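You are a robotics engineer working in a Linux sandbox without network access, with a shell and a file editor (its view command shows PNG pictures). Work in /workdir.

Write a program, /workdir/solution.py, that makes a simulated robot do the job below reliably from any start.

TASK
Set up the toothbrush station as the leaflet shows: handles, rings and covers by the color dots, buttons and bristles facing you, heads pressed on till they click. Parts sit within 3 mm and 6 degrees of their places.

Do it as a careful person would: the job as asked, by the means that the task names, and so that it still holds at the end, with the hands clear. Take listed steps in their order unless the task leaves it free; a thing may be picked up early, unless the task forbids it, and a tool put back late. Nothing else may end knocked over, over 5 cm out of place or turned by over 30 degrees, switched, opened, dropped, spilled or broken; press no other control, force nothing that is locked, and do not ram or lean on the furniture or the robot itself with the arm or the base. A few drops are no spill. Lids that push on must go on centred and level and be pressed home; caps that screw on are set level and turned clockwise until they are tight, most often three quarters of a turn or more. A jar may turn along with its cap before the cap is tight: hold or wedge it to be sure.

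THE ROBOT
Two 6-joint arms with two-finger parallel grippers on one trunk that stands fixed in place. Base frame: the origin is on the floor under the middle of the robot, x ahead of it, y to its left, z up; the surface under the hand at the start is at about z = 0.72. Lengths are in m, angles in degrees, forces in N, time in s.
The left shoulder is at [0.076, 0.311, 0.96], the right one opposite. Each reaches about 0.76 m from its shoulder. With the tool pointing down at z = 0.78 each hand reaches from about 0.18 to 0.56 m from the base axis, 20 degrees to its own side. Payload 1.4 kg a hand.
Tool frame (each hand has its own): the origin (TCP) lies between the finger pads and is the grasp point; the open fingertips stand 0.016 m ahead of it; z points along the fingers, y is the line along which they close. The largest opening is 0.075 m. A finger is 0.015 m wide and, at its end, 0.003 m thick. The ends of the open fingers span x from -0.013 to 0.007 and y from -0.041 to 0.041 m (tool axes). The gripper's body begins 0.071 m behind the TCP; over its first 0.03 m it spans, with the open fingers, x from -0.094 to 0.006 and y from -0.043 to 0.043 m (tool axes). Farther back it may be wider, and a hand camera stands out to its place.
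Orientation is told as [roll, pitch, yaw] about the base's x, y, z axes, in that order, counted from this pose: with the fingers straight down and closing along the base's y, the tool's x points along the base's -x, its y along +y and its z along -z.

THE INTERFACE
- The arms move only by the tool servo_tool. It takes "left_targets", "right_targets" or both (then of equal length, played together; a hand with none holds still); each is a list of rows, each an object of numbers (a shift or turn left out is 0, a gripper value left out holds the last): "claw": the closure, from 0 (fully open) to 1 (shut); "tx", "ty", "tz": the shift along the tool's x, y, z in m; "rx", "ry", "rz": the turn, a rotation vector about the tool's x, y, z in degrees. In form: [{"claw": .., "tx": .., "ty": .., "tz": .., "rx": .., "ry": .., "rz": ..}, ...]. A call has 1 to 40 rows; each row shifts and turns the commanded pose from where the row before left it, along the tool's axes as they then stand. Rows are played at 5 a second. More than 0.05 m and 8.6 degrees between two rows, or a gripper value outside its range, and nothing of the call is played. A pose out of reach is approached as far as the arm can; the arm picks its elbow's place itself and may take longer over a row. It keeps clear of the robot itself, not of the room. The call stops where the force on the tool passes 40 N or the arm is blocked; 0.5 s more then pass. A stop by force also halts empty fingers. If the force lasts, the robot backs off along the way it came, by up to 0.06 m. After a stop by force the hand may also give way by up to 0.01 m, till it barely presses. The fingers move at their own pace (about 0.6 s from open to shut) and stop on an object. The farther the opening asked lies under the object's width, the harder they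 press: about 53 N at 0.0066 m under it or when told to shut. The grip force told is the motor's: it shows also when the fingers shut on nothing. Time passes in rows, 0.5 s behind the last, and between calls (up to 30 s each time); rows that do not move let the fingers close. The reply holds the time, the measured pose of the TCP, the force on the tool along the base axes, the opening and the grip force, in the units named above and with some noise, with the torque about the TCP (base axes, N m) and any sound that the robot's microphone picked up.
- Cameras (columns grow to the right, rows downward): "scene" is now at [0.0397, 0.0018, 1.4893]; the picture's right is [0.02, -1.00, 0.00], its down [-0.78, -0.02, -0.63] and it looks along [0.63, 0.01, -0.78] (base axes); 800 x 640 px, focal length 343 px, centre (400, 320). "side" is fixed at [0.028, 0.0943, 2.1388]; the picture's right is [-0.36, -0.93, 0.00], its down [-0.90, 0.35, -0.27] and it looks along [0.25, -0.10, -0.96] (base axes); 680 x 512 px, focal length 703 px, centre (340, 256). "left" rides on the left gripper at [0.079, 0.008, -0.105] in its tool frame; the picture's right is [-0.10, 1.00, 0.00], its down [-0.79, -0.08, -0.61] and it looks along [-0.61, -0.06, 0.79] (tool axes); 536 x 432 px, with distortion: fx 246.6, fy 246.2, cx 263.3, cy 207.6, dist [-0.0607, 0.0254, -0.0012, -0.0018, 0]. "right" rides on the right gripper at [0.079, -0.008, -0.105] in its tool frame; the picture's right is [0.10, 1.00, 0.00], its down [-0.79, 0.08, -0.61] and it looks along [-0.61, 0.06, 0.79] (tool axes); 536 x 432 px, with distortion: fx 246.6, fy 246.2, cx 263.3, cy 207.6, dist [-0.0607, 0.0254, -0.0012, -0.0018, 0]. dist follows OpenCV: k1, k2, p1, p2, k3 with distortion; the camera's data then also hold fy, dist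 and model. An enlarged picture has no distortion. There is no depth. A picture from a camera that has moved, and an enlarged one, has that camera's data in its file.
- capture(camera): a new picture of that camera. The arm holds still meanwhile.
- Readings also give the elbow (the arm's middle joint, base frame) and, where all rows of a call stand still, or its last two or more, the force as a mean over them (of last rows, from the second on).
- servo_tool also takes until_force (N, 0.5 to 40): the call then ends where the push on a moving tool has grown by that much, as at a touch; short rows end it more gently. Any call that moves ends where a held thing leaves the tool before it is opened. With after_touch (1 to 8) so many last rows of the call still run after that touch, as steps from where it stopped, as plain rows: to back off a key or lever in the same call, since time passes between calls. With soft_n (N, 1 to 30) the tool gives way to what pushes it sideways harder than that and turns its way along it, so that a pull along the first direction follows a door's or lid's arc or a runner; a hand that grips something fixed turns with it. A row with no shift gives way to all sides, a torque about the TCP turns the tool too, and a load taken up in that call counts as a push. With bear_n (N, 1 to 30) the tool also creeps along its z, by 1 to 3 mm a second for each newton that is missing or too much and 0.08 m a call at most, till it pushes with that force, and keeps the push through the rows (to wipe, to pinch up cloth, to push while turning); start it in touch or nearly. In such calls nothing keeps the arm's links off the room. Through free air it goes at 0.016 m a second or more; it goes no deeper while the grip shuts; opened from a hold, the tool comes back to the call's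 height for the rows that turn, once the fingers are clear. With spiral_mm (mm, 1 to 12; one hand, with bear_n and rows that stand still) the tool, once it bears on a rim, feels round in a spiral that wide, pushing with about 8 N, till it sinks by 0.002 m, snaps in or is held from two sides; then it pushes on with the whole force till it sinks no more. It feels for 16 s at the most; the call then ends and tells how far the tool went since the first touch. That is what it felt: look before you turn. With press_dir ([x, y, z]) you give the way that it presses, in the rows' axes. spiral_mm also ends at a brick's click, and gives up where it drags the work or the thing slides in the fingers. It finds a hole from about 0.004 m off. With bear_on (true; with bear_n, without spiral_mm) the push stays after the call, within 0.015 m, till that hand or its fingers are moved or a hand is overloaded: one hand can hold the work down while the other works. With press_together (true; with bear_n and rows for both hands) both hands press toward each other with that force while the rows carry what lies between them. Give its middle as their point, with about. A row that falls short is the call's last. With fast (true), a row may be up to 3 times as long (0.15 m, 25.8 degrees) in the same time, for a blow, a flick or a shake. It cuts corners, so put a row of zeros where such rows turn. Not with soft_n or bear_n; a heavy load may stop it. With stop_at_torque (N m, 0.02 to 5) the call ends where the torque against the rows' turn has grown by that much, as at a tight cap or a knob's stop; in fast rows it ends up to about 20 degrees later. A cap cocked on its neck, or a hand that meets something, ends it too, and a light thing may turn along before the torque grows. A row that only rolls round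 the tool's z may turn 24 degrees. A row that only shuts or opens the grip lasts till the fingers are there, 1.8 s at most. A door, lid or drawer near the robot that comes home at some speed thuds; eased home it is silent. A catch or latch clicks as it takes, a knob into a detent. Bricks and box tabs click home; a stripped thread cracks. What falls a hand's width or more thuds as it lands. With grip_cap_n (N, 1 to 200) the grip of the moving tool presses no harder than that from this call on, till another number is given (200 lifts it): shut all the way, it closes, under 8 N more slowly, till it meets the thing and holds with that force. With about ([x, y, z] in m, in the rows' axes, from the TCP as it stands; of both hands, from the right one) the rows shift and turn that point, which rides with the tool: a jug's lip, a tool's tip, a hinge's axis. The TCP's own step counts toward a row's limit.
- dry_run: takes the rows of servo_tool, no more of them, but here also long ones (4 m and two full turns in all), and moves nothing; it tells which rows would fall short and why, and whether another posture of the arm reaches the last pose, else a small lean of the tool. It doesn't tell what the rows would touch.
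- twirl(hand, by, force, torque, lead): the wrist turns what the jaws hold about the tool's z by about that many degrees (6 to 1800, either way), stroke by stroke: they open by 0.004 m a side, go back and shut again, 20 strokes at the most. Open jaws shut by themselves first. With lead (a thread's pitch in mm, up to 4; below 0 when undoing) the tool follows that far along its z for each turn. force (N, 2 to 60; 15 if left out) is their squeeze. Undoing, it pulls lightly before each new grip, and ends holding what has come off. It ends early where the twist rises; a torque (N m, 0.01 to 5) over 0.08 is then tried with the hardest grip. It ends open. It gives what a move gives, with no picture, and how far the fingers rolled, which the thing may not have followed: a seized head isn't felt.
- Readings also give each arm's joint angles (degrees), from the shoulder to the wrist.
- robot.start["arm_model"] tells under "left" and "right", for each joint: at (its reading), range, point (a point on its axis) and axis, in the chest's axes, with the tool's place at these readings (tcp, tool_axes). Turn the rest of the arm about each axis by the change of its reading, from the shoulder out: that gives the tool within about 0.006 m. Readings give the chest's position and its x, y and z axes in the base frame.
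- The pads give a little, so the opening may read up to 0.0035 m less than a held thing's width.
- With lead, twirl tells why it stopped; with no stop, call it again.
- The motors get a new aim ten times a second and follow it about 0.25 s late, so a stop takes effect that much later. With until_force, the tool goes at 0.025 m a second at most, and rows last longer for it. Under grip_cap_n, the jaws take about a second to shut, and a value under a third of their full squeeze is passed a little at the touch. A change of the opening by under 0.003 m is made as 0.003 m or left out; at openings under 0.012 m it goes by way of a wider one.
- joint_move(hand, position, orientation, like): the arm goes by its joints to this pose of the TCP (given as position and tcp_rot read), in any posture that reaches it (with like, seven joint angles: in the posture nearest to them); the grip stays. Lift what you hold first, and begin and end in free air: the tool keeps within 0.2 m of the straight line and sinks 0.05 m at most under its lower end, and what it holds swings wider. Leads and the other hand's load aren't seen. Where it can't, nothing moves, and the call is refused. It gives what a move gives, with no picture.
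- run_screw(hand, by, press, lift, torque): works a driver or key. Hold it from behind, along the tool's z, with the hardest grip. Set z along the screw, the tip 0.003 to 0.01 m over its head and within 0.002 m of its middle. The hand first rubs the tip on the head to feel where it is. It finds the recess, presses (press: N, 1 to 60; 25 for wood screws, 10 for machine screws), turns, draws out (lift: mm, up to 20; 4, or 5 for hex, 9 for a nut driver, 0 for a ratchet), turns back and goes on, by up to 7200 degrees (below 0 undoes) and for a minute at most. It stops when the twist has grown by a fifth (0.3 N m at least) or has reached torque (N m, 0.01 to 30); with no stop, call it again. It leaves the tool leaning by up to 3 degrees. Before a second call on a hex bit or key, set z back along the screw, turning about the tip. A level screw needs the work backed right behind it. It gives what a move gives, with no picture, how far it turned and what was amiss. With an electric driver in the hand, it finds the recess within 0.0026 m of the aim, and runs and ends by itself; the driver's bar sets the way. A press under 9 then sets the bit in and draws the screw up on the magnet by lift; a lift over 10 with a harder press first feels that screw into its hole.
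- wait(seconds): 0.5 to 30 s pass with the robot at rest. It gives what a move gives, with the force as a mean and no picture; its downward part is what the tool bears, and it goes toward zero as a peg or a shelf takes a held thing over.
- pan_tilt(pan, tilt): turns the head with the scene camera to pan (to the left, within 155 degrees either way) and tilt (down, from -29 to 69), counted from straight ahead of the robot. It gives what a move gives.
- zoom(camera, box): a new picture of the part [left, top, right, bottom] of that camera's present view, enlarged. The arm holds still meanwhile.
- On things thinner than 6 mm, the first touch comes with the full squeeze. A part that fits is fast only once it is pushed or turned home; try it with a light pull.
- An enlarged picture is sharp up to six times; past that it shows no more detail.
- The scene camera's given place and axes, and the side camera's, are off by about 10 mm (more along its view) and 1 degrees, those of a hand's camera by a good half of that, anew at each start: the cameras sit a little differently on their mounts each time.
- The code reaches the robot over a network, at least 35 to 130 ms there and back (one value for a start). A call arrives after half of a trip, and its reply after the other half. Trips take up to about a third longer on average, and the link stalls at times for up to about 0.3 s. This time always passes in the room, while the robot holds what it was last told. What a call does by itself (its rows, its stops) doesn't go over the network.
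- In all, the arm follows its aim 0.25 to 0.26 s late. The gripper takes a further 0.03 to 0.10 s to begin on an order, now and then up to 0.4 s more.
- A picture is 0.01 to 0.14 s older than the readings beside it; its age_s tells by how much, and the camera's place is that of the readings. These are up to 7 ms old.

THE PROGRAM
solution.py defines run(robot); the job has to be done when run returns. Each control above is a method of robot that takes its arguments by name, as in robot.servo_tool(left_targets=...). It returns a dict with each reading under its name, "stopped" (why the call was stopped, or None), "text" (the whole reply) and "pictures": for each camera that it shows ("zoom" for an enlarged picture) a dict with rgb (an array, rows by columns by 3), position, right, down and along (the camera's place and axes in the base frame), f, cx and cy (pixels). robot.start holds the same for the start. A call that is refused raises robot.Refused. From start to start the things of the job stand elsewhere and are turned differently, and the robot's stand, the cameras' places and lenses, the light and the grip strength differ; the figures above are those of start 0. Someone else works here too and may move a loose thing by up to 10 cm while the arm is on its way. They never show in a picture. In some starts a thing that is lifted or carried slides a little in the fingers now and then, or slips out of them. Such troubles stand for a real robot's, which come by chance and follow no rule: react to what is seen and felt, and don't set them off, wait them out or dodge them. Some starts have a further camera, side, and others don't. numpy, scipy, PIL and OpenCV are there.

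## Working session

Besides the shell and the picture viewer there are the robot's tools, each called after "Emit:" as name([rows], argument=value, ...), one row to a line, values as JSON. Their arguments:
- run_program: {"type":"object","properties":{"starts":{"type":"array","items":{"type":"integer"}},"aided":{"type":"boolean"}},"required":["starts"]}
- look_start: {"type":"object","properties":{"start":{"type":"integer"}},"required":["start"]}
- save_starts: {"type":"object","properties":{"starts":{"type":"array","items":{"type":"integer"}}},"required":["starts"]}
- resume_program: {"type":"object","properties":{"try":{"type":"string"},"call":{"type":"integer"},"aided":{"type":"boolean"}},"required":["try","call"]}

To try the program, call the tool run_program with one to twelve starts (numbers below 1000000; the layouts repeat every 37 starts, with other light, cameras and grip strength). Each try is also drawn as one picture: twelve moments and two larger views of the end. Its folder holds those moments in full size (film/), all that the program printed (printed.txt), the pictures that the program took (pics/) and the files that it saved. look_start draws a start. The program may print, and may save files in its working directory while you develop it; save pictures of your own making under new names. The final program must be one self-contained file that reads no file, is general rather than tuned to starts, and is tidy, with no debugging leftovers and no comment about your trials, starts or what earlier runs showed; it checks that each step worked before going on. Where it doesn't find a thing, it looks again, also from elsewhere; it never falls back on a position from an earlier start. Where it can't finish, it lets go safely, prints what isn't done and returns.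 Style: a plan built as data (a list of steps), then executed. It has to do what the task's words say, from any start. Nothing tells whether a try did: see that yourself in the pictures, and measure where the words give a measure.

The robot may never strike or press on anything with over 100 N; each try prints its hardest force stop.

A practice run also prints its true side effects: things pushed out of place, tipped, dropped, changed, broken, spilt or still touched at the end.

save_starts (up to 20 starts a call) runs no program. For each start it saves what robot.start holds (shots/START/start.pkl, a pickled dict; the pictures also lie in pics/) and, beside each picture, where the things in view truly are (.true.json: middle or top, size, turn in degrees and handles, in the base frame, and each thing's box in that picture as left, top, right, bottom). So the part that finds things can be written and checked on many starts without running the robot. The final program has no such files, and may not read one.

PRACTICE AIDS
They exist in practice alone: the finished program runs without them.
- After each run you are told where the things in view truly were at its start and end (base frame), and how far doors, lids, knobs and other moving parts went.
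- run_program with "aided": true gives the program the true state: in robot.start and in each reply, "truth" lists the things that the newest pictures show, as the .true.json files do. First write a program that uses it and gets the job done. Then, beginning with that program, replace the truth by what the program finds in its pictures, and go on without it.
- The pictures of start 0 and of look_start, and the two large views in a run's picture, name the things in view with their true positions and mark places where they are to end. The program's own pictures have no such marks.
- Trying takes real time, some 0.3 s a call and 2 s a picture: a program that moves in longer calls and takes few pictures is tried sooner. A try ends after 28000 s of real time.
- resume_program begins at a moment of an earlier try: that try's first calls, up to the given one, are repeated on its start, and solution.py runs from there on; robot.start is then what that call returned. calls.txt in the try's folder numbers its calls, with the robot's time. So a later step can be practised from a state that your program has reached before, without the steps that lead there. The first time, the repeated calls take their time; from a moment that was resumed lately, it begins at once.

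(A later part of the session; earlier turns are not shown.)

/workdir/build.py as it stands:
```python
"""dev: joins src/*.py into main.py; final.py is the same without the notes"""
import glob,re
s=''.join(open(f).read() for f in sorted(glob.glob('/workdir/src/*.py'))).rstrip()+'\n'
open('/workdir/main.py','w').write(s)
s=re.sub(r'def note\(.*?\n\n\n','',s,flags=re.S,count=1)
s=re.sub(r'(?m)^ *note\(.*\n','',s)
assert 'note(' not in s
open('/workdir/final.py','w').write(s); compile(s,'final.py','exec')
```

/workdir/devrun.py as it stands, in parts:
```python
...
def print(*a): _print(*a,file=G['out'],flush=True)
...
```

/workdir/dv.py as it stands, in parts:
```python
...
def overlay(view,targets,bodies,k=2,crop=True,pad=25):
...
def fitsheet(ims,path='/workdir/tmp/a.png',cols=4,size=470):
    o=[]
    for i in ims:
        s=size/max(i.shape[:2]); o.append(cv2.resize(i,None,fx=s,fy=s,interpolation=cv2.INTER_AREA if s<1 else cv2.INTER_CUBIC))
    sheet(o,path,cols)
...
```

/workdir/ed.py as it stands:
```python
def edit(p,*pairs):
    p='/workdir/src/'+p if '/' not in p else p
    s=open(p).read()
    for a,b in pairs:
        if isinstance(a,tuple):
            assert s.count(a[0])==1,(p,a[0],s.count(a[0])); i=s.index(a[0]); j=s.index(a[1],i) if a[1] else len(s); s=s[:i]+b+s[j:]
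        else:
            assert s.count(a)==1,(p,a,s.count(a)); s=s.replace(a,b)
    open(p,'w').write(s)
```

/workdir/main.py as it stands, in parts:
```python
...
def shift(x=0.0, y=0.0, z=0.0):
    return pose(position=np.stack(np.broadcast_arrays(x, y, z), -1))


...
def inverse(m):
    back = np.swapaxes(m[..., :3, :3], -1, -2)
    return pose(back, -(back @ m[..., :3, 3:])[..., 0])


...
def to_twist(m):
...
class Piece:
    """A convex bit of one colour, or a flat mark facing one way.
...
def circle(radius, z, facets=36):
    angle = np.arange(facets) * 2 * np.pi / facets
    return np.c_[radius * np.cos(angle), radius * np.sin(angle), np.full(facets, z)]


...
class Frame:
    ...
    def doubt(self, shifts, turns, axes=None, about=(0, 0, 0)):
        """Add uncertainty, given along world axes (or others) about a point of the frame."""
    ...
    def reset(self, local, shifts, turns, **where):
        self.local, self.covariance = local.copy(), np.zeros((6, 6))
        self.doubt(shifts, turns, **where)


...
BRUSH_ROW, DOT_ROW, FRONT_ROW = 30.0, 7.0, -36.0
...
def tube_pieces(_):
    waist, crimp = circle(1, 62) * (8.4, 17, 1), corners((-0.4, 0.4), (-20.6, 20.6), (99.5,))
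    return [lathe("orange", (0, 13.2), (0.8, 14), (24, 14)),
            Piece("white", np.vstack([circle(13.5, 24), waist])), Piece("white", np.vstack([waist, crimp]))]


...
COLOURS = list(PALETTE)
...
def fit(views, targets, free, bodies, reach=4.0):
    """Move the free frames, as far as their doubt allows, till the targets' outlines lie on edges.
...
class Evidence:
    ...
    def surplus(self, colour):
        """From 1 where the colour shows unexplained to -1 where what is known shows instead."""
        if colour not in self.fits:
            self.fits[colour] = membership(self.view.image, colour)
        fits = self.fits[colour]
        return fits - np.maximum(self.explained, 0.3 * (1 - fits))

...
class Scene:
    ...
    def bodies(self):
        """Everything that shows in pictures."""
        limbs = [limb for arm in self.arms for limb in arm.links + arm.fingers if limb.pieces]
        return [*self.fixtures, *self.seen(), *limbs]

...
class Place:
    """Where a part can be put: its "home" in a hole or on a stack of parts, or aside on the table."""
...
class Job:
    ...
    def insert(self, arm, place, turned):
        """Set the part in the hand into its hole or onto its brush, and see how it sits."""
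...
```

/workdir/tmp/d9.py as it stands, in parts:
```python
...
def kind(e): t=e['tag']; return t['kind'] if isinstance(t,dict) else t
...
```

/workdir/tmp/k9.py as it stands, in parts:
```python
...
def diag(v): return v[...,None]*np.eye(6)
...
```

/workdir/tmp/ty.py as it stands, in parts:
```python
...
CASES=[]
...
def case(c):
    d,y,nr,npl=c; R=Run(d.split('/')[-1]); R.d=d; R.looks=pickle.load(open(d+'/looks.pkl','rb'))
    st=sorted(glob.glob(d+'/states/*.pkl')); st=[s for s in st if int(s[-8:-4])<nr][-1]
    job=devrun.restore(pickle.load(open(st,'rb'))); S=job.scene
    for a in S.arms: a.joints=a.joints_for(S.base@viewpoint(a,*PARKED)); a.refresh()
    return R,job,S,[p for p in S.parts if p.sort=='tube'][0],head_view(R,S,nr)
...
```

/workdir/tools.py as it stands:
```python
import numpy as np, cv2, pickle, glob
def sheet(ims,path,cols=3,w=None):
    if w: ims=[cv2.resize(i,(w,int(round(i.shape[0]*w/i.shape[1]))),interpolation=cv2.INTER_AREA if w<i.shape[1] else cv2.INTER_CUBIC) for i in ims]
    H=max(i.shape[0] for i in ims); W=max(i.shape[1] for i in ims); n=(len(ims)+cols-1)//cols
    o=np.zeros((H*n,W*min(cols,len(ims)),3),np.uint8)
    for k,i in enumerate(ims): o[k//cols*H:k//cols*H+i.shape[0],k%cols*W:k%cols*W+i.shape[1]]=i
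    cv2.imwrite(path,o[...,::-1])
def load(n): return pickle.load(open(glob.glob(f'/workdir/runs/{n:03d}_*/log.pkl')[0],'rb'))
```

View /workdir/tmp/a.png

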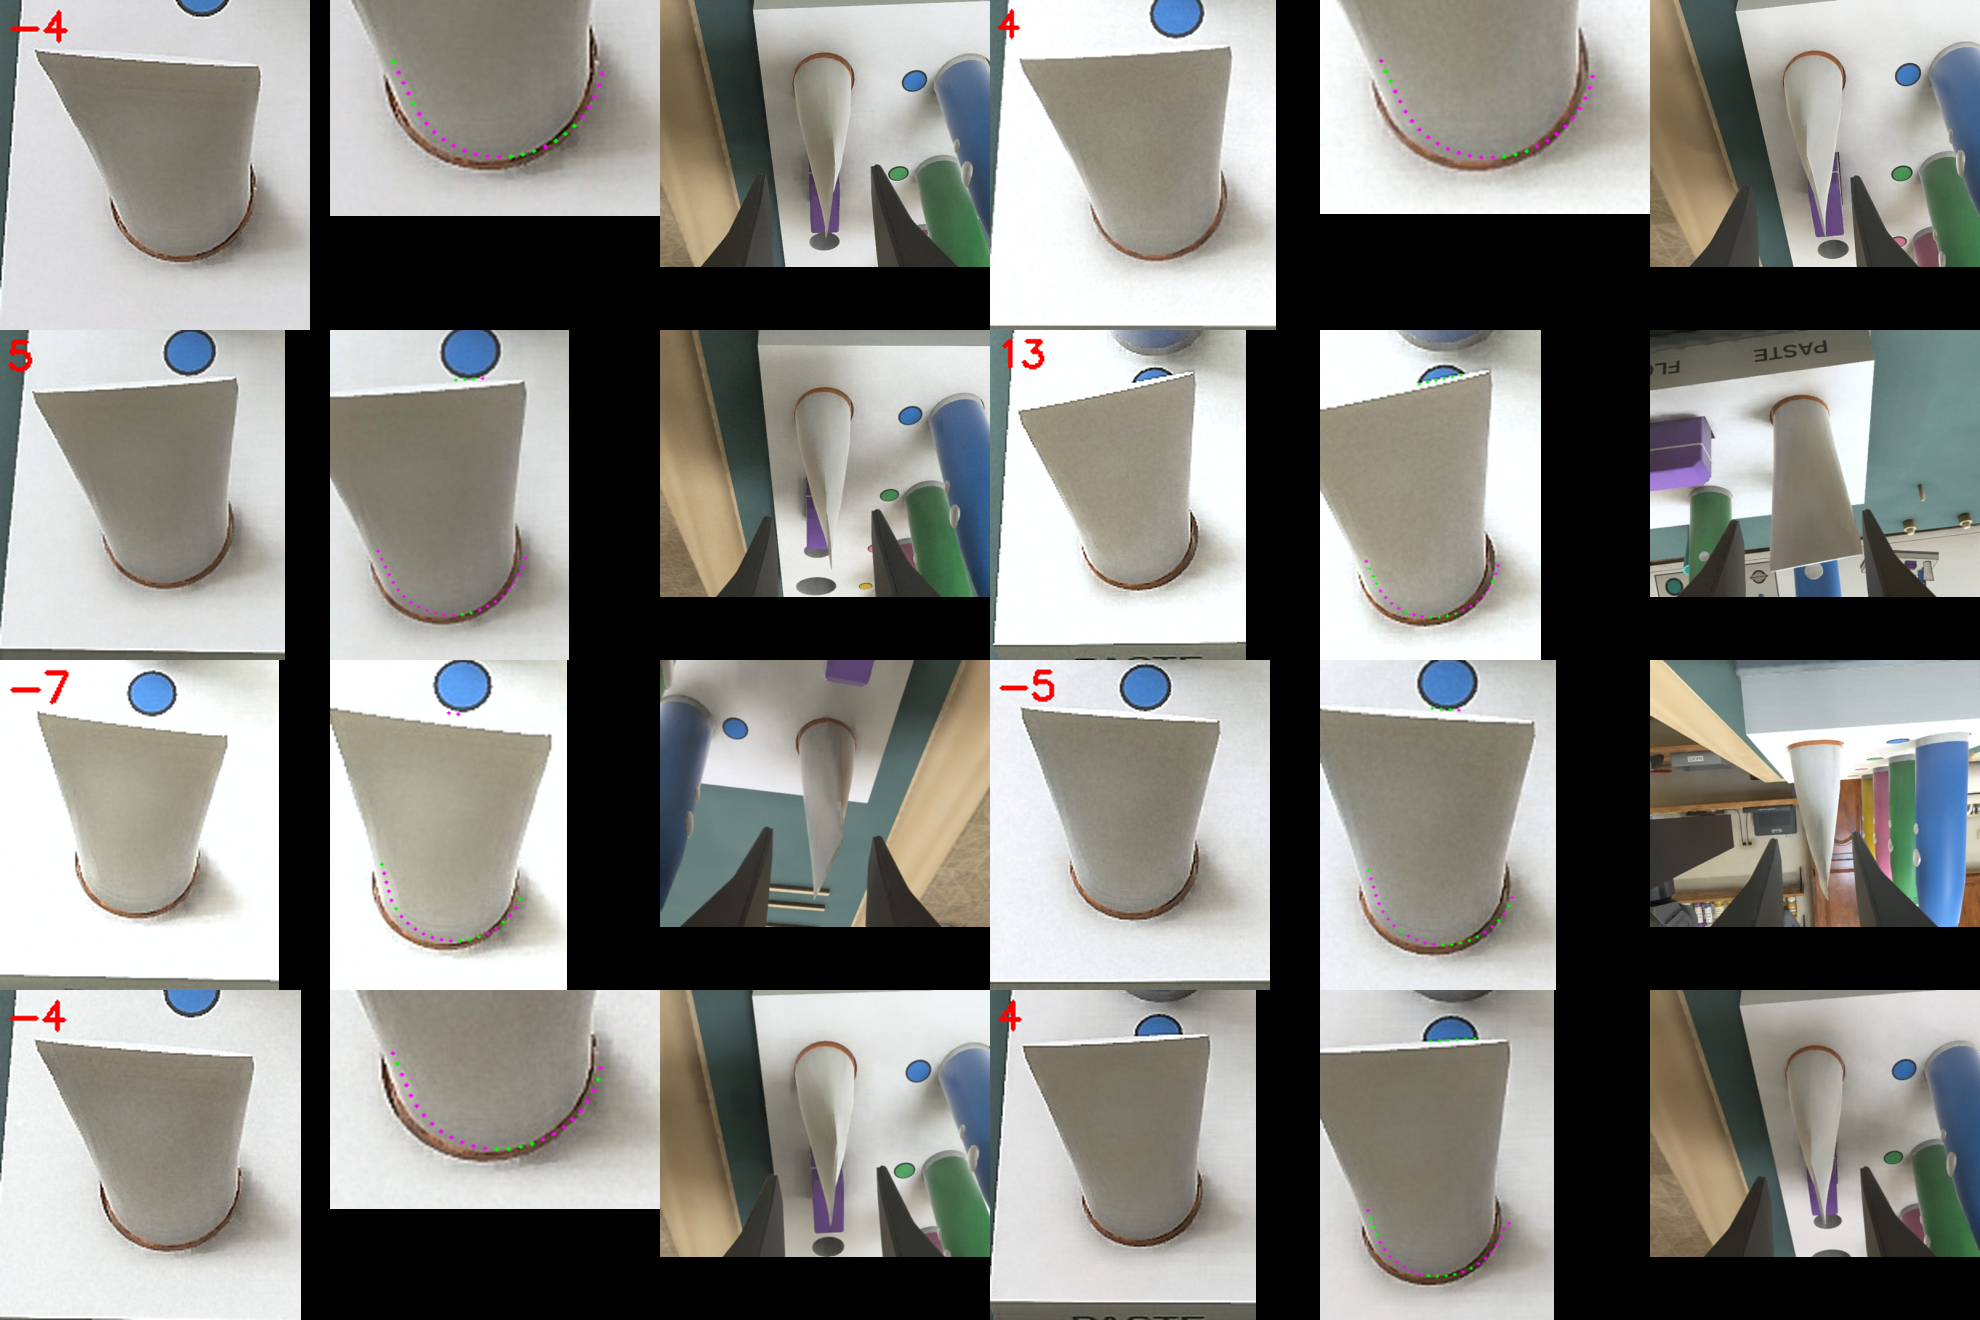

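```bash
cd /workdir && cat src/45_seeking.py && grep -n '"white"' src/*.py | grep -v 30_shapes; cat tmp/rv.py; grep -n "class Place" -A42 src/70_grasps.py
```

```text
# ---------------------------------------------------------------- seeking by colour

class Evidence:
    """A coarse copy of a view; it tells where a colour shows that the known bodies don't explain."""

    def __init__(self, view, bodies):
        image = cv2.resize(view.image, None, fx=0.5, fy=0.5, interpolation=cv2.INTER_AREA)
        self.view = View(image, view.focal / 2, (view.centre - 0.5) / 2, view.frame)
        self.depth, self.known = np.full(image.shape[:2], np.inf), np.full(image.shape[:2], -1)
        self.fits, self.explained = {}, np.zeros(image.shape[:2], np.float32)
        for body in bodies:
            self.include(body)

    def render(self, body):
        """The window of the picture around a body, and the body's depth and colour in it."""
        pixels = self.view.project(body.points())
        left, top = np.clip(pixels.min(0), 0, self.view.size - 1).astype(int)
        right, bottom = np.clip(pixels.max(0) + 2, 1, self.view.size).astype(int)
        grid = np.stack(np.meshgrid(np.arange(left, right), np.arange(top, bottom)), -1)
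        depth, colour = first_hits(self.view, grid.reshape(-1, 2), [body])
        return np.s_[top:bottom, left:right], depth.reshape(grid.shape[:2]), colour.reshape(grid.shape[:2])

    def include(self, body):
        window, depth, colour = self.render(body)
        nearer = depth < self.depth[window]
        self.depth[window][nearer], self.known[window][nearer] = depth[nearer], colour[nearer]
        self.explained[window][nearer] = membership(self.view.image[window], colour)[nearer]

    def surplus(self, colour):
        """From 1 where the colour shows unexplained to -1 where what is known shows instead."""
        if colour not in self.fits:
            self.fits[colour] = membership(self.view.image, colour)
        fits = self.fits[colour]
        return fits - np.maximum(self.explained, 0.3 * (1 - fits))

    def match(self, body, reach=0):
        """The body's best shift in the picture, within reach (mm).

        Returns that shift, the area that then speaks for the body, and the area of it in view.
        """
        (rows, columns), depth, colour = self.render(body)
        shown = depth < self.depth[rows, columns] + 10
        if not shown.any():
            return np.zeros(2), 0.0, 0.0
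        cell = np.median(depth[shown]) / self.view.focal
        margin = int(reach / cell)
        region = np.s_[rows.start:rows.stop + 2 * margin, columns.start:columns.stop + 2 * margin]
        scores = sum(cv2.matchTemplate(np.pad(self.surplus(index), margin)[region],
                                       (shown & (colour == index)).astype(np.float32), cv2.TM_CCORR)
                     for index in np.unique(colour[shown]))
        _, score, _, best = cv2.minMaxLoc(scores)
        return np.subtract(best, margin), score * cell ** 2, shown.sum() * cell ** 2

    def align(self, frame, bodies):
        """Move a frame that carries the camera to where the colours of other bodies show best.

        Poses are drawn from its doubt, then ever closer about the best of them.
        """
        view, start, random = self.view, frame.local, np.random.default_rng(0)
        grid = np.linspace(-0.25, 1.25, 70)
        pixels = corners(grid, grid, (0,))[:, :2] * view.size
        depth, colours = first_hits(view, pixels, bodies)
        points = view.frame.world()[:3, 3] + view.rays(pixels[colours >= 0]) * depth[colours >= 0, None]
        kinds, index, counts = np.unique(colours[colours >= 0], return_inverse=True, return_counts=True)
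        maps = np.array([cv2.GaussianBlur(self.surplus(kind), (0, 0), 2) for kind in kinds])

        def score(twist):
            frame.local = start @ from_twist(twist)
            spots = view.project(points)
            column, row = np.clip(spots, 0, view.size - 1).astype(int).T
            weights = view.contains(spots) * (self.known[row, column] < 0) / np.sqrt(counts[index])
            return weights @ maps[index, row, column] / (weights.sum() + 10)

        mean, spread = np.zeros(6), 2 * frame.covariance
        for _ in range(12):
            best = np.array(sorted(random.multivariate_normal(mean, spread, 200), key=score)[-25:])
            mean, spread = best.mean(0), 0.3 * spread + np.cov(best.T)
        frame.local = start @ from_twist(mean)

    def seeds(self, part, count):
        """Pixels around which the part's colours show on the mat, the table or the station, seen from above."""
        ground = np.isin(self.known, [COLOURS.index(name) for name in ("mat", "wood", "white", "dot")])
        ground &= self.view.frame.world()[2, 3] - TABLE_Z > 0.35 * self.depth
        own = {COLOURS.index(piece.colour) for piece in part.pieces if piece.colour not in ("hole", "steel")}
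        white = COLOURS.index("white")
        shows = ground * np.max([self.surplus(colour) * (0.1 if min(own) < colour == white else 1) for colour in own], 0).clip(0)
        if not ground.any():
            return []
        cell = np.median(self.depth[ground]) / self.view.focal
        size = max(part.kind.height, 20) / cell
        seeds = []
        while len(seeds) < count:
            _, peak, _, seed = cv2.minMaxLoc(cv2.GaussianBlur(shows, (0, 0), size / 5))
            if peak * 2 * np.pi * (size * cell / 5) ** 2 < 25:
                break
            seeds.append(seed)
            cv2.circle(shows, seed, int(0.75 * size), 0, -1)
        return np.array(seeds, float)


src/35_colour.py:9:    "white": (0, 999, -1, 0.155, 68, 999), "steel": (0, 999, -1, 0.17, 35, 999),
src/45_seeking.py:82:        ground = np.isin(self.known, [COLOURS.index(name) for name in ("mat", "wood", "white", "dot")])
src/45_seeking.py:85:        white = COLOURS.index("white")
import sys,glob,re,numpy as np
T={}
for d in sorted(sum([glob.glob(f'/workdir/runs/{p}*') for p in sys.argv[1:]],[])):
    try: L=open(d+'/log.txt').read().split('TWIST')[0].split('\n')
    except OSError: continue
    F=[l for l in L if l.startswith('FINAL')]
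    if not F: continue
    tr={}
    for x in F[0][6:].split('; '):
        p=x.split(); tr[{'case':'floss','tube':'tube','cup':'cup','timer':'timer'}.get(p[1],p[0]+' '+p[1])]=(int(p[3][1:]),int(p[4][1:]))
    rv={};pl={}
    for l in L:
        k=re.match(r' *\d+ +\d+s (review|placed) (.*?) ([\d.]+ )?\[(.*)\]',l)
        if k: (rv if k.group(1)=='review' else pl)[k.group(2)]=np.array(k.group(4).split(),float)
    for n,v in rv.items():
        if n in tr and n in pl: T.setdefault(n.split()[-1],[]).append((tr[n][1],np.hypot(*v[3:5]),np.hypot(*pl[n][3:5]),(tr[n][0]+90)%180-90,(v[5]+90)%180-90,(pl[n][5]+90)%180-90))
for s,A in T.items():
    A=np.array(A); print(s,len(A),'true tilt',np.bincount(A[:,0].astype(int)).tolist(),'review tilt err sd %.1f max %.1f'%(np.sqrt(((A[:,1]-A[:,0])**2).mean()),abs(A[:,1]-A[:,0]).max()))
    if s in('tube',): print(' true/review/placed',' '.join('%.0f/%.1f/%.1f'%tuple(a[3:]) for a in A))
    if s in('handle','floss'): print(' yaw true sd %.1f max %.0f; review err sd %.1f'%(A[:,3].std(),abs(A[:,3]).max(),(A[:,4]-A[:,3]).std()))
    if s=='cover': print(' true/review/placed',' '.join('%.0f/%.1f/%.1f'%tuple(a[:3]) for a in A if max(a[:3])>2))
20:class Place:
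21-    """Where a part can be put: its "home" in a hole or on a stack of parts, or aside on the table."""
22-
23-    local: np.ndarray
24-    stack: tuple = ()
25-    manner: str = "home"        # else "upright" or "lying"
26-    crowding: float = 0.0
27-
28-    def host(self):
29-        return self.stack[0] if self.stack else None
30-
31-    def pose(self):
32-        return self.host().world() @ self.local if self.stack else self.local
33-
34-    def frames(self, kind):
35-        """The ways to turn a part there."""
36-        if self.manner != "lying":
37-            return self.pose() @ turn(Z, AROUND)
38-        lying = turn(Z, AROUND - AROUND % 30) @ turn(Y, 90) @ turn(Z, 12 * AROUND)
39-        return shift(z=kind.solids[0].half[0]) @ self.pose() @ lying @ shift(z=-kind.height / 2)
40-
41-    def detours(self, part, sides):
42-        """The cost of what is left to do, for each side that the part is held from and each frame."""
43-        if self.manner == "lying":
44-            return 2 * DETOUR + self.crowding + abs(wrap(AROUND)) / 15 + np.zeros((len(sides), 1))
45-        off = abs(wrap(AROUND - sides[:, None], part.kind.period or 15))
46-        if self.manner == "upright":
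47-            return np.full(off.shape, DETOUR + self.crowding + 12 * (part.sort == "head"))
48-        return np.where(off < 1, 0, np.inf if part.sort == "floss" else DETOUR + off / 20)
49-
50-    def takes(self, part, lenience=0.0):
51-        """Whether a part, as last seen, sits here as it should."""
52-        off = inverse(self.pose()) @ part.world()
53-        askew = abs(wrap(heading_of(off), part.kind.period)) if part.kind.period else 0
54-        return (norm(off[:2, 3]) < 2.5 + lenience and abs(off[2, 3]) < 2.5 + lenience
55-                and angle_between(off[:3, 2], Z) < 4.5 + lenience and askew < 3 + 2 * lenience)
56-
57-
58-@dataclass
59-class Grasp:
60-    arm: Arm
61-    hold: np.ndarray        # the tool's pose in the part's frame
62-    opening: float
```

```bash
cd /workdir && cat devrun.py | head -120 && cat dv.py | head -60
```

```text
"""dev: logging around main.py"""
import re,sys,os,time,pickle,traceback,resource; sys.path.insert(0,'/workdir')
import importlib.util
def _load(path):
    spec=importlib.util.spec_from_file_location('main',path); mod=importlib.util.module_from_spec(spec); sys.modules['main']=mod; spec.loader.exec_module(mod); return mod
import main as m
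from main import *
np.set_printoptions(suppress=True,linewidth=220,precision=1)
class Spy:
    def __init__(s,robot,n=0): s.robot=robot; s.start=robot.start; s.Refused=robot.Refused; s.n=n; s.t=0; s.truth={}; s.log=[]; s.pics={}
    def __getattr__(s,name):
        if name.startswith('__'): raise AttributeError(name)
        f=getattr(s.robot,name)
        def call(**kw):
            try: r=f(**kw)
            except s.Refused as e: s.n+=1; print(f'{s.n:4d} {s.t:5.0f}s REFUSED',name,str(e)[:200]); raise
            s.n+=1; s.t=r.get('time_s',s.t)
            s.last=r.pop('truth',[]) or []
            for t in s.last: s.truth[t['name']]=dict(t,n=s.n)
            if name=='zoom':
                os.makedirs('raw',exist_ok=True); cv2.imwrite(f'raw/{s.n:04d}.jpg',r['pictures']['zoom']['rgb'][...,::-1],[cv2.IMWRITE_JPEG_QUALITY,95,cv2.IMWRITE_JPEG_SAMPLING_FACTOR,cv2.IMWRITE_JPEG_SAMPLING_FACTOR_444])
            if r.get('heard') or r.get('stopped'): print(f'{s.n:4d} {s.t:5.0f}s EVENT heard:',r.get('heard'),'stopped:',r.get('stopped'),'widths',r.get('left_grip_width'),r.get('right_grip_width'))
            odd=[k for k in r if not re.match(r'(left|right)_|time_s|chest|head pan|stopped|text|pictures|heard|truth|taken|\d\.\d\d times|(left|right) joints allow',k)]
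            if odd: print(f'{s.n:4d} {s.t:5.0f}s EVENT odd:',[(k,r[k]) for k in odd])
            s.log.append((s.n,name,{k:v for k,v in kw.items() if 'targets' not in k},{k:v for k,v in r.items() if k not in('pictures','text')}))
            return r
        return call
G=dict(spy=None,job=None,out=None,data=[],looks=[])
_print=print
def print(*a): _print(*a,file=G['out'],flush=True)
def f(x):
    if isinstance(x,np.ndarray): return np.array2string(x,precision=1,floatmode='fixed').replace('  ',' ').replace('[ ','[')
    if isinstance(x,(float,np.floating)): return '%.1f'%x
    if isinstance(x,Arm): return x.name
    if isinstance(x,Part): return str(x)[4:]
    return str(x)
def nm(b,S=None):
    S=S or G['job'].scene
    return f(b) if isinstance(b,Part) else 'st' if b is S.station else 'mat' if b is S.mat else 'tool' if any(b is a.tool for a in S.arms) else '?'
ARM=('error','covariance','lag','pulse_lag','command','joints','opening','reading','way_back')
def snapshot(S):
    holders=[None]+[a.tool for a in S.arms]+S.parts
    return pickle.loads(pickle.dumps(dict(base=S.base,head=S.head.local,leaflet=S.leaflet.local,dots=S.dots,gains=S.gains,stands=[(x.local,x.solids[0].__dict__) for x in S.stands],
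        lenses={k:{**{a:b for a,b in v.items() if a!='rgb'},'shape':v['rgb'].shape} for k,v in S.lenses.items()},
        arms=[dict({k:getattr(a,k) for k in ARM},camera=a.camera.local,held=S.parts.index(a.held) if a.held else None,reply={k:v for k,v in a.reply.items() if k not in('pictures','text')}) for a in S.arms],
        parts=[(p.colour,p.state,p.touched,[h is p.parent for h in holders].index(True),p.local,p.covariance) for p in S.parts])))
class Still:
    Refused=KeyError
    def __init__(s,start): s.start=start
    def capture(s,camera): return {'pictures':{camera:s.start['pictures'][camera]}}
def restore(d,robot=None):
    job=Job(Still(pickle.load(open('/workdir/shots/0/start.pkl','rb')))); S=job.scene; S.robot=robot
    S.head.local,S.leaflet.local,S.dots,S.gains=d['head'],d['leaflet'],d['dots'],d['gains']; S.stands=[Frame(l,solids=[Solid(**x)]) for l,x in d['stands']]
    S.lenses={k:dict(v,rgb=np.zeros(v['shape'],np.uint8)) for k,v in d['lenses'].items()}
    holders=[None]+[a.tool for a in S.arms]+S.parts
    for p,(c,st,t,par,l,cov) in zip(S.parts,d['parts']): p.colour,p.state,p.touched,p.parent,p.local,p.covariance=c,st,t,holders[par],l,cov
    for a,x in zip(S.arms,d['arms']):
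        for k in ARM: setattr(a,k,x[k])
        a.camera.local,a.held,a.reply,a.robot=x['camera'],None if x['held'] is None else S.parts[x['held']],x['reply'],robot
    for a in S.arms:
        if a.held: a.held.flatten(a.held.local[1,:3])
    S.stand_at(d['base']); return job
def record(kind,S,views,**more):
    spy=G['spy']; cams={id(c):k for k,c in S.cameras.items()}
    G['looks'].append(dict(more,kind=kind,n=spy.n,views=[(v.n,cams[id(v.frame)],v.focal,v.centre) for v in views],state=snapshot(S),truth=dict(spy.truth)))
def note(tag,*a):
    spy=G['spy']; head=f'{spy.n:4d} {spy.t:5.0f}s'
    if not isinstance(tag,str): return
    if tag=='looking':
        S,arm,views,parts,marks,reach=a; record('look',S,views,arm=S.arms.index(arm),parts=[S.parts.index(p) for p in parts],marks=[S.parts.index(p) for p in marks],reach=reach)
    elif tag=='look':
        views,targets,bodies,shares,free,before=a
        txt=' '.join(f'{nm(b)} {s:.2f}/{l:.0f}' for b,(s,l) in shares.items() if l>15 or b in free)
        txt+=' | '+' '.join(f'{nm(fr)} {f(to_twist(inverse(b[0])@fr.local))}' for fr,b in zip(free,before))
        print(head,'  look',txt)
    elif tag=='survey':
        S,views,gone,missing=a
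        if missing:
            record('survey',S,views,missing=[S.parts.index(p) for p in missing])
            if len(missing)<15: print(head,'SURVEY','; '.join(f(p)+(f' gone from {apply((gone[p][0].world() if gone[p][0] else np.eye(4))@gone[p][1],Z*p.kind.height/2).round()}' if p in gone else '')+(f' at {p.middle().round()} tilt {angle_between(p.local[:3,2],Z):.0f}' if p.state!='unseen' else ' UNSEEN') for p in missing))
    elif tag=='settle': print(head,'    settle',f(a[0]),np.round(a[1],2).tolist())
    elif tag=='camera': print(head,'camera',a[0].name,f(to_twist(inverse(a[0].camera.local)@MOUNT(a[0]))),[round(float(s),2) for d in a[1] for s,_ in d.values()])
    elif tag=='parts':
        print(head,'base',f(to_twist(inverse(a[0].base))),'parts','; '.join(f'{f(p)} '+(f'{p.middle().round().astype(int).tolist()}'+(f' tilt {angle_between(p.local[:3,2],Z):.0f}' if p.local[2,2]<.99 else '') if p.state!='unseen' else 'UNSEEN') for p in a[0].parts if not p.kind.stand or p.state=='unseen'))
    elif tag=='grasp':
        p,g,b=a; h=g.hold
        print(head,'GRASP',f(p),'NONE' if h is None else g.arm.name+' cost %.1f pitch %.0f side %.0f z %.0f open %.0f'%(g.cost,pitch_of(h),np.degrees(np.arctan2(-h[0,1],h[1,1])),h[2,3],g.opening),f'BLOCKED by {b}' if b else '','cpu %.0f'%time.process_time())
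    elif tag=='data': G['data'].append((spy.n,a[0],a[1].name,a[1].held and a[1].held.sort,a[1].held and a[1].held.local,a[1].joints.copy(),*a[2:]))
    elif tag=='trouble': print(head,'TROUBLE',a[0],'' if isinstance(a[0],Trouble) else traceback.format_exc())
    elif tag=='placed': print(head,tag,*[f(x) for x in a]); truth(a[0])
    else: print(head,tag,*[f(x) for x in a])
def MOUNT(arm):
    s=G['spy'].start; return inverse(tool_reading(s,arm.name))@camera_pose(s['pictures'][arm.name]) if arm.name in s.get('pictures',{}) else arm.camera.local
def save(label=''):
    job,spy=G['job'],G['spy']; os.makedirs('states',exist_ok=True)
    pickle.dump(snapshot(job.scene),open(f'states/{spy.n:04d}.pkl','wb')); print(f'{spy.n:4d} {spy.t:5.0f}s == saved',label)
def begin(robot,state=None):
    pickle.dump({k:v for k,v in robot.start.items() if k!='pictures'},open('start.pkl','wb'))
    G['out']=open('log.txt','w'); m.note=note; spy=G['spy']=Spy(robot,int(os.path.basename(state)[:4]) if state else 0)
    vo=Scene.view_of
    def view_of(s,c,p): v=vo(s,c,p); v.n=spy.n; return v
    Scene.view_of=view_of
    job=G['job']=restore(pickle.load(open(state,'rb')),spy) if state else Job(spy)
    return job
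def end():
    pickle.dump(G['data'],open('data.pkl','wb')); pickle.dump(G['looks'],open('looks.pkl','wb'))
    pickle.dump(G['spy'].log,open('calls.pkl','wb')); print('cpu %.0f mem %.0f'%(time.process_time(),resource.getrusage(0).ru_maxrss/1e3))
def truth(part):
    for t in G['spy'].last+[t for t in G['spy'].truth.values() if t['n']>G['spy'].n-2 and t['n']<G['spy'].n]:
        n=t['name']
        if (part.sort=='head' and 'brush head' in n or part.sort!='head' and part.sort in n and (part.colour or '') in n) and norm(np.array(t['centre'])*1e3-apply(inverse(G['job'].scene.base),part.middle()))<45: print('      truth',n,t['centre'],t['yaw'],t['tilt']); break
def heads():
    S=G['job'].scene; spy=G['spy']; out=[]
    if not spy.truth: return
    for p in S.parts:
        if p.sort=='head' and p.state=='placed':
            S.picture('scene',p.points(),2); c=apply(inverse(S.base),p.middle())
            L=[t for t in spy.last if 'brush head' in t['name'] and norm(np.array(t['centre'])*1e3-c)<30]; H=[t for t in spy.last if 'handle' in t['name'] and p.colour in t['name']]
            out.append(f"{p.colour} {L[0]['yaw']+90 if L else '?'} (handle {H[0]['yaw']+90 if H else '?'}; believed {heading_of(p.world()):.0f} {heading_of(p.parent.world()):.0f})")
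    print('HEADS','; '.join(out))
"""dev helpers on top of main.py"""
import sys; sys.path.insert(0,'/workdir')
import main as m
from main import *
from tools import sheet, load
import pickle,time
np.set_printoptions(suppress=True,linewidth=200,precision=2)
def overlay(view,targets,bodies,k=2,crop=True,pad=25):
    im=cv2.resize(np.clip(view.image,0,255).astype(np.uint8),None,fx=k,fy=k,interpolation=cv2.INTER_CUBIC); P=[]
    for b in targets:
        o=Outline(view,b,bodies)
        if len(o.points)<4: continue
        o.search(1.); sl=np.maximum(1.,.35*o.scale); off,r,_=o.choose(np.zeros(len(o.points)),sl[:,None]); P.append(o.pixels)
        for u,a,rr,s in zip((o.pixels+.5)*k-.5,off,r,sl):
            cv2.circle(im,tuple(np.round(u*16).astype(int)),18,(0,255,0) if abs(a)<s and rr>.15 else (255,0,255),-1,cv2.LINE_AA,4)
    if crop and P:
        P=np.vstack(P); a=np.maximum(P.min(0)-pad,0).astype(int)*k; b=(P.max(0)+pad).astype(int)*k; im=im[a[1]:b[1],a[0]:b[0]]
    return im
def fitsheet(ims,path='/workdir/tmp/a.png',cols=4,size=470):
    o=[]
    for i in ims:
        s=size/max(i.shape[:2]); o.append(cv2.resize(i,None,fx=s,fy=s,interpolation=cv2.INTER_AREA if s<1 else cv2.INTER_CUBIC))
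    sheet(o,path,cols)
def old_view(l,M):
    """view from old logs; M in metres, base frame of start 0"""
    p=l['pic']; M=M.copy(); M[:3,3]=(M[:3,3]-[.4045,-.0195,.766])*1e3
    return View(p['rgb'].astype(np.float32),p['f'],(p['cx']-.5,p['cy']-.5),Frame(M))
```

```bash
cd /workdir && cp -r src tmp/src_before_ivory && cp main.py tmp/main_old.py && python - <<'E'
from ed import edit
edit('35_colour.py',('''    "white": (0, 999, -1, 0.155, 68, 999), "steel": (0, 999, -1, 0.17, 35, 999),
''','''    "white": (0, 999, -1, 0.155, 68, 999), "ivory": (0, 999, -1, 0.155, 68, 999),
    "steel": (0, 999, -1, 0.17, 35, 999),
'''))
edit('30_shapes.py',('''Piece("white", np.vstack([circle(13.5, 24), waist])), Piece("white", np.vstack([waist, crimp]))''','''Piece("ivory", np.vstack([circle(13.5, 24), waist])), Piece("ivory", np.vstack([waist, crimp]))'''))
edit('45_seeking.py',('''        white = COLOURS.index("white")
        shows = ground * np.max([self.surplus(colour) * (0.1 if min(own) < colour == white else 1) for colour in own], 0).clip(0)
''','''        faint = {COLOURS.index("white"), COLOURS.index("ivory")} - {min(own)}
        shows = ground * np.max([self.surplus(colour) * (0.1 if colour in faint else 1) for colour in own], 0).clip(0)
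'''))
E
python build.py; cat > tmp/ty2.py <<'E'
import sys; sys.path.insert(0,'/workdir/tmp')
from ty import *
ims=[];E=[]
for c in CASES:
    R,job,S,p,v=case(c); 
    p.reset(p.home.local if p.home else shift(FRONT_ROW,95,-22),0.3,0.7); p.home=Place(shift(FRONT_ROW,95,-22))
    p.doubt((1.5, 1.5, 1), (4, 4, 6), about=Z * p.kind.height / 2)
    share,ln=fit([v],[p],[p],S.bodies(),5)[p]
    t=to_twist(inverse(p.home.local)@p.local); E.append(t[5]-c[1])
    print(c[0][-11:],c[1],'%.2f %.0f'%(share,ln),t.round(1),'err %.1f'%E[-1],np.sqrt(np.diag(p.covariance)).round(2))
    ims.append(overlay(v,[p],S.bodies(),crop=True,pad=25))
print(np.mean(E),np.std(E))
fitsheet(ims,cols=6,size=330)
E
python tmp/ty2.py
```

```text
/018_start1 -4.0 0.87 144 [-0.   0.1 -0.2  0.6 -0.9 -4.2] err -0.2 [0.29 0.17 1.   0.18 0.11 0.44]
/018_start2 4.0 0.83 153 [-0.   0.3 -0.2  0.3 -1.   3.7] err -0.3 [0.35 0.14 0.98 0.13 0.12 0.49]
/018_start3 5.0 0.82 153 [-0.   0.3 -0.2  0.4 -1.   5.3] err 0.3 [0.36 0.14 0.98 0.14 0.12 0.46]
/018_start4 13.0 0.80 162 [ 0.4  0.9 -0.2  0.1 -1.2 12.6] err -0.4 [0.42 0.12 0.97 0.13 0.13 0.6 ]
/018_start6 -3.0 0.75 161 [ 0.1  0.  -0.3  0.5 -0.6 -2.1] err 0.9 [0.41 0.2  0.97 0.17 0.15 0.43]
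/018_start7 -7.0 0.61 157 [-0.9  0.2 -0.1  0.7  0.7  0.6] err 7.6 [0.42 0.15 0.98 0.19 0.21 1.04]
019_start11 -5.0 0.76 157 [-0.3  0.5 -0.   0.4 -0.  -0.5] err 4.5 [0.4  0.14 0.98 0.17 0.18 0.89]
019_start37 0.0 0.77 164 [ 0.7  0.4  0.1  0.4 -0.4  2.2] err 2.2 [0.45 0.16 0.97 0.16 0.19 0.65]
019_start38 -4.0 0.84 146 [ 0.2 -0.2 -0.2  0.4 -1.  -3.6] err 0.4 [0.3  0.15 0.99 0.15 0.12 0.46]
/019_start9 1.0 0.77 163 [-0.1  0.7 -0.   0.2 -0.3  0.8] err -0.2 [0.43 0.19 0.95 0.15 0.16 0.34]
024_start10 -1.0 0.90 146 [ 1.1 -0.1 -0.1  0.2 -0.9 -1. ] err 0.0 [0.32 0.13 1.   0.15 0.13 0.45]
024_start12 0.0 0.76 160 [ 0.1  0.4 -0.   0.5 -0.6 -0.3] err -0.3 [0.37 0.33 0.96 0.21 0.15 0.41]
024_start13 2.0 0.74 168 [ 0.9  0.3  0.1  0.1 -0.6  3.3] err 1.3 [0.49 0.13 0.96 0.14 0.18 0.59]
024_start14 -1.0 0.80 169 [ 0.1  0.9 -0.1  0.6 -0.7 -2.1] err -1.1 [0.44 0.34 0.95 0.2  0.17 0.42]
/024_start5 -1.0 0.85 162 [ 0.1  0.2 -0.1  0.4 -0.2 -0.4] err 0.6 [0.4  0.23 0.96 0.17 0.17 0.35]
/024_start8 0.0 0.79 163 [ 0.1 -0.3 -0.1  0.4 -0.5  2.4] err 2.4 [0.44 0.14 0.96 0.14 0.17 0.6 ]
026_start15 1.0 0.87 144 [ 0.7  0.2 -0.1  0.4 -0.9  1.1] err 0.1 [0.3  0.14 0.99 0.15 0.12 0.46]
026_start16 2.0 0.90 143 [ 0.4  0.  -0.1  0.1 -0.9  2.2] err 0.2 [0.29 0.15 1.   0.17 0.12 0.44]
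026_start17 -2.0 0.73 151 [ 0.4  0.5 -0.   0.4 -0.6 -0.9] err 1.1 [0.38 0.17 0.99 0.16 0.19 0.63]
026_start18 4.0 0.85 164 [-0.   0.2 -0.   0.1 -0.2  4.2] err 0.2 [0.45 0.15 0.96 0.16 0.19 0.55]
026_start19 2.0 0.75 160 [ 0.7  0.4  0.1  0.4 -0.5  4. ] err 2.0 [0.44 0.16 0.98 0.16 0.19 0.56]
026_start50 1.0 0.71 167 [ 0.8 -0.3  0.1  0.3 -0.6  2.3] err 1.3 [0.49 0.15 0.96 0.15 0.22 0.67]
1.0334152953737175 1.8640969142631891
```

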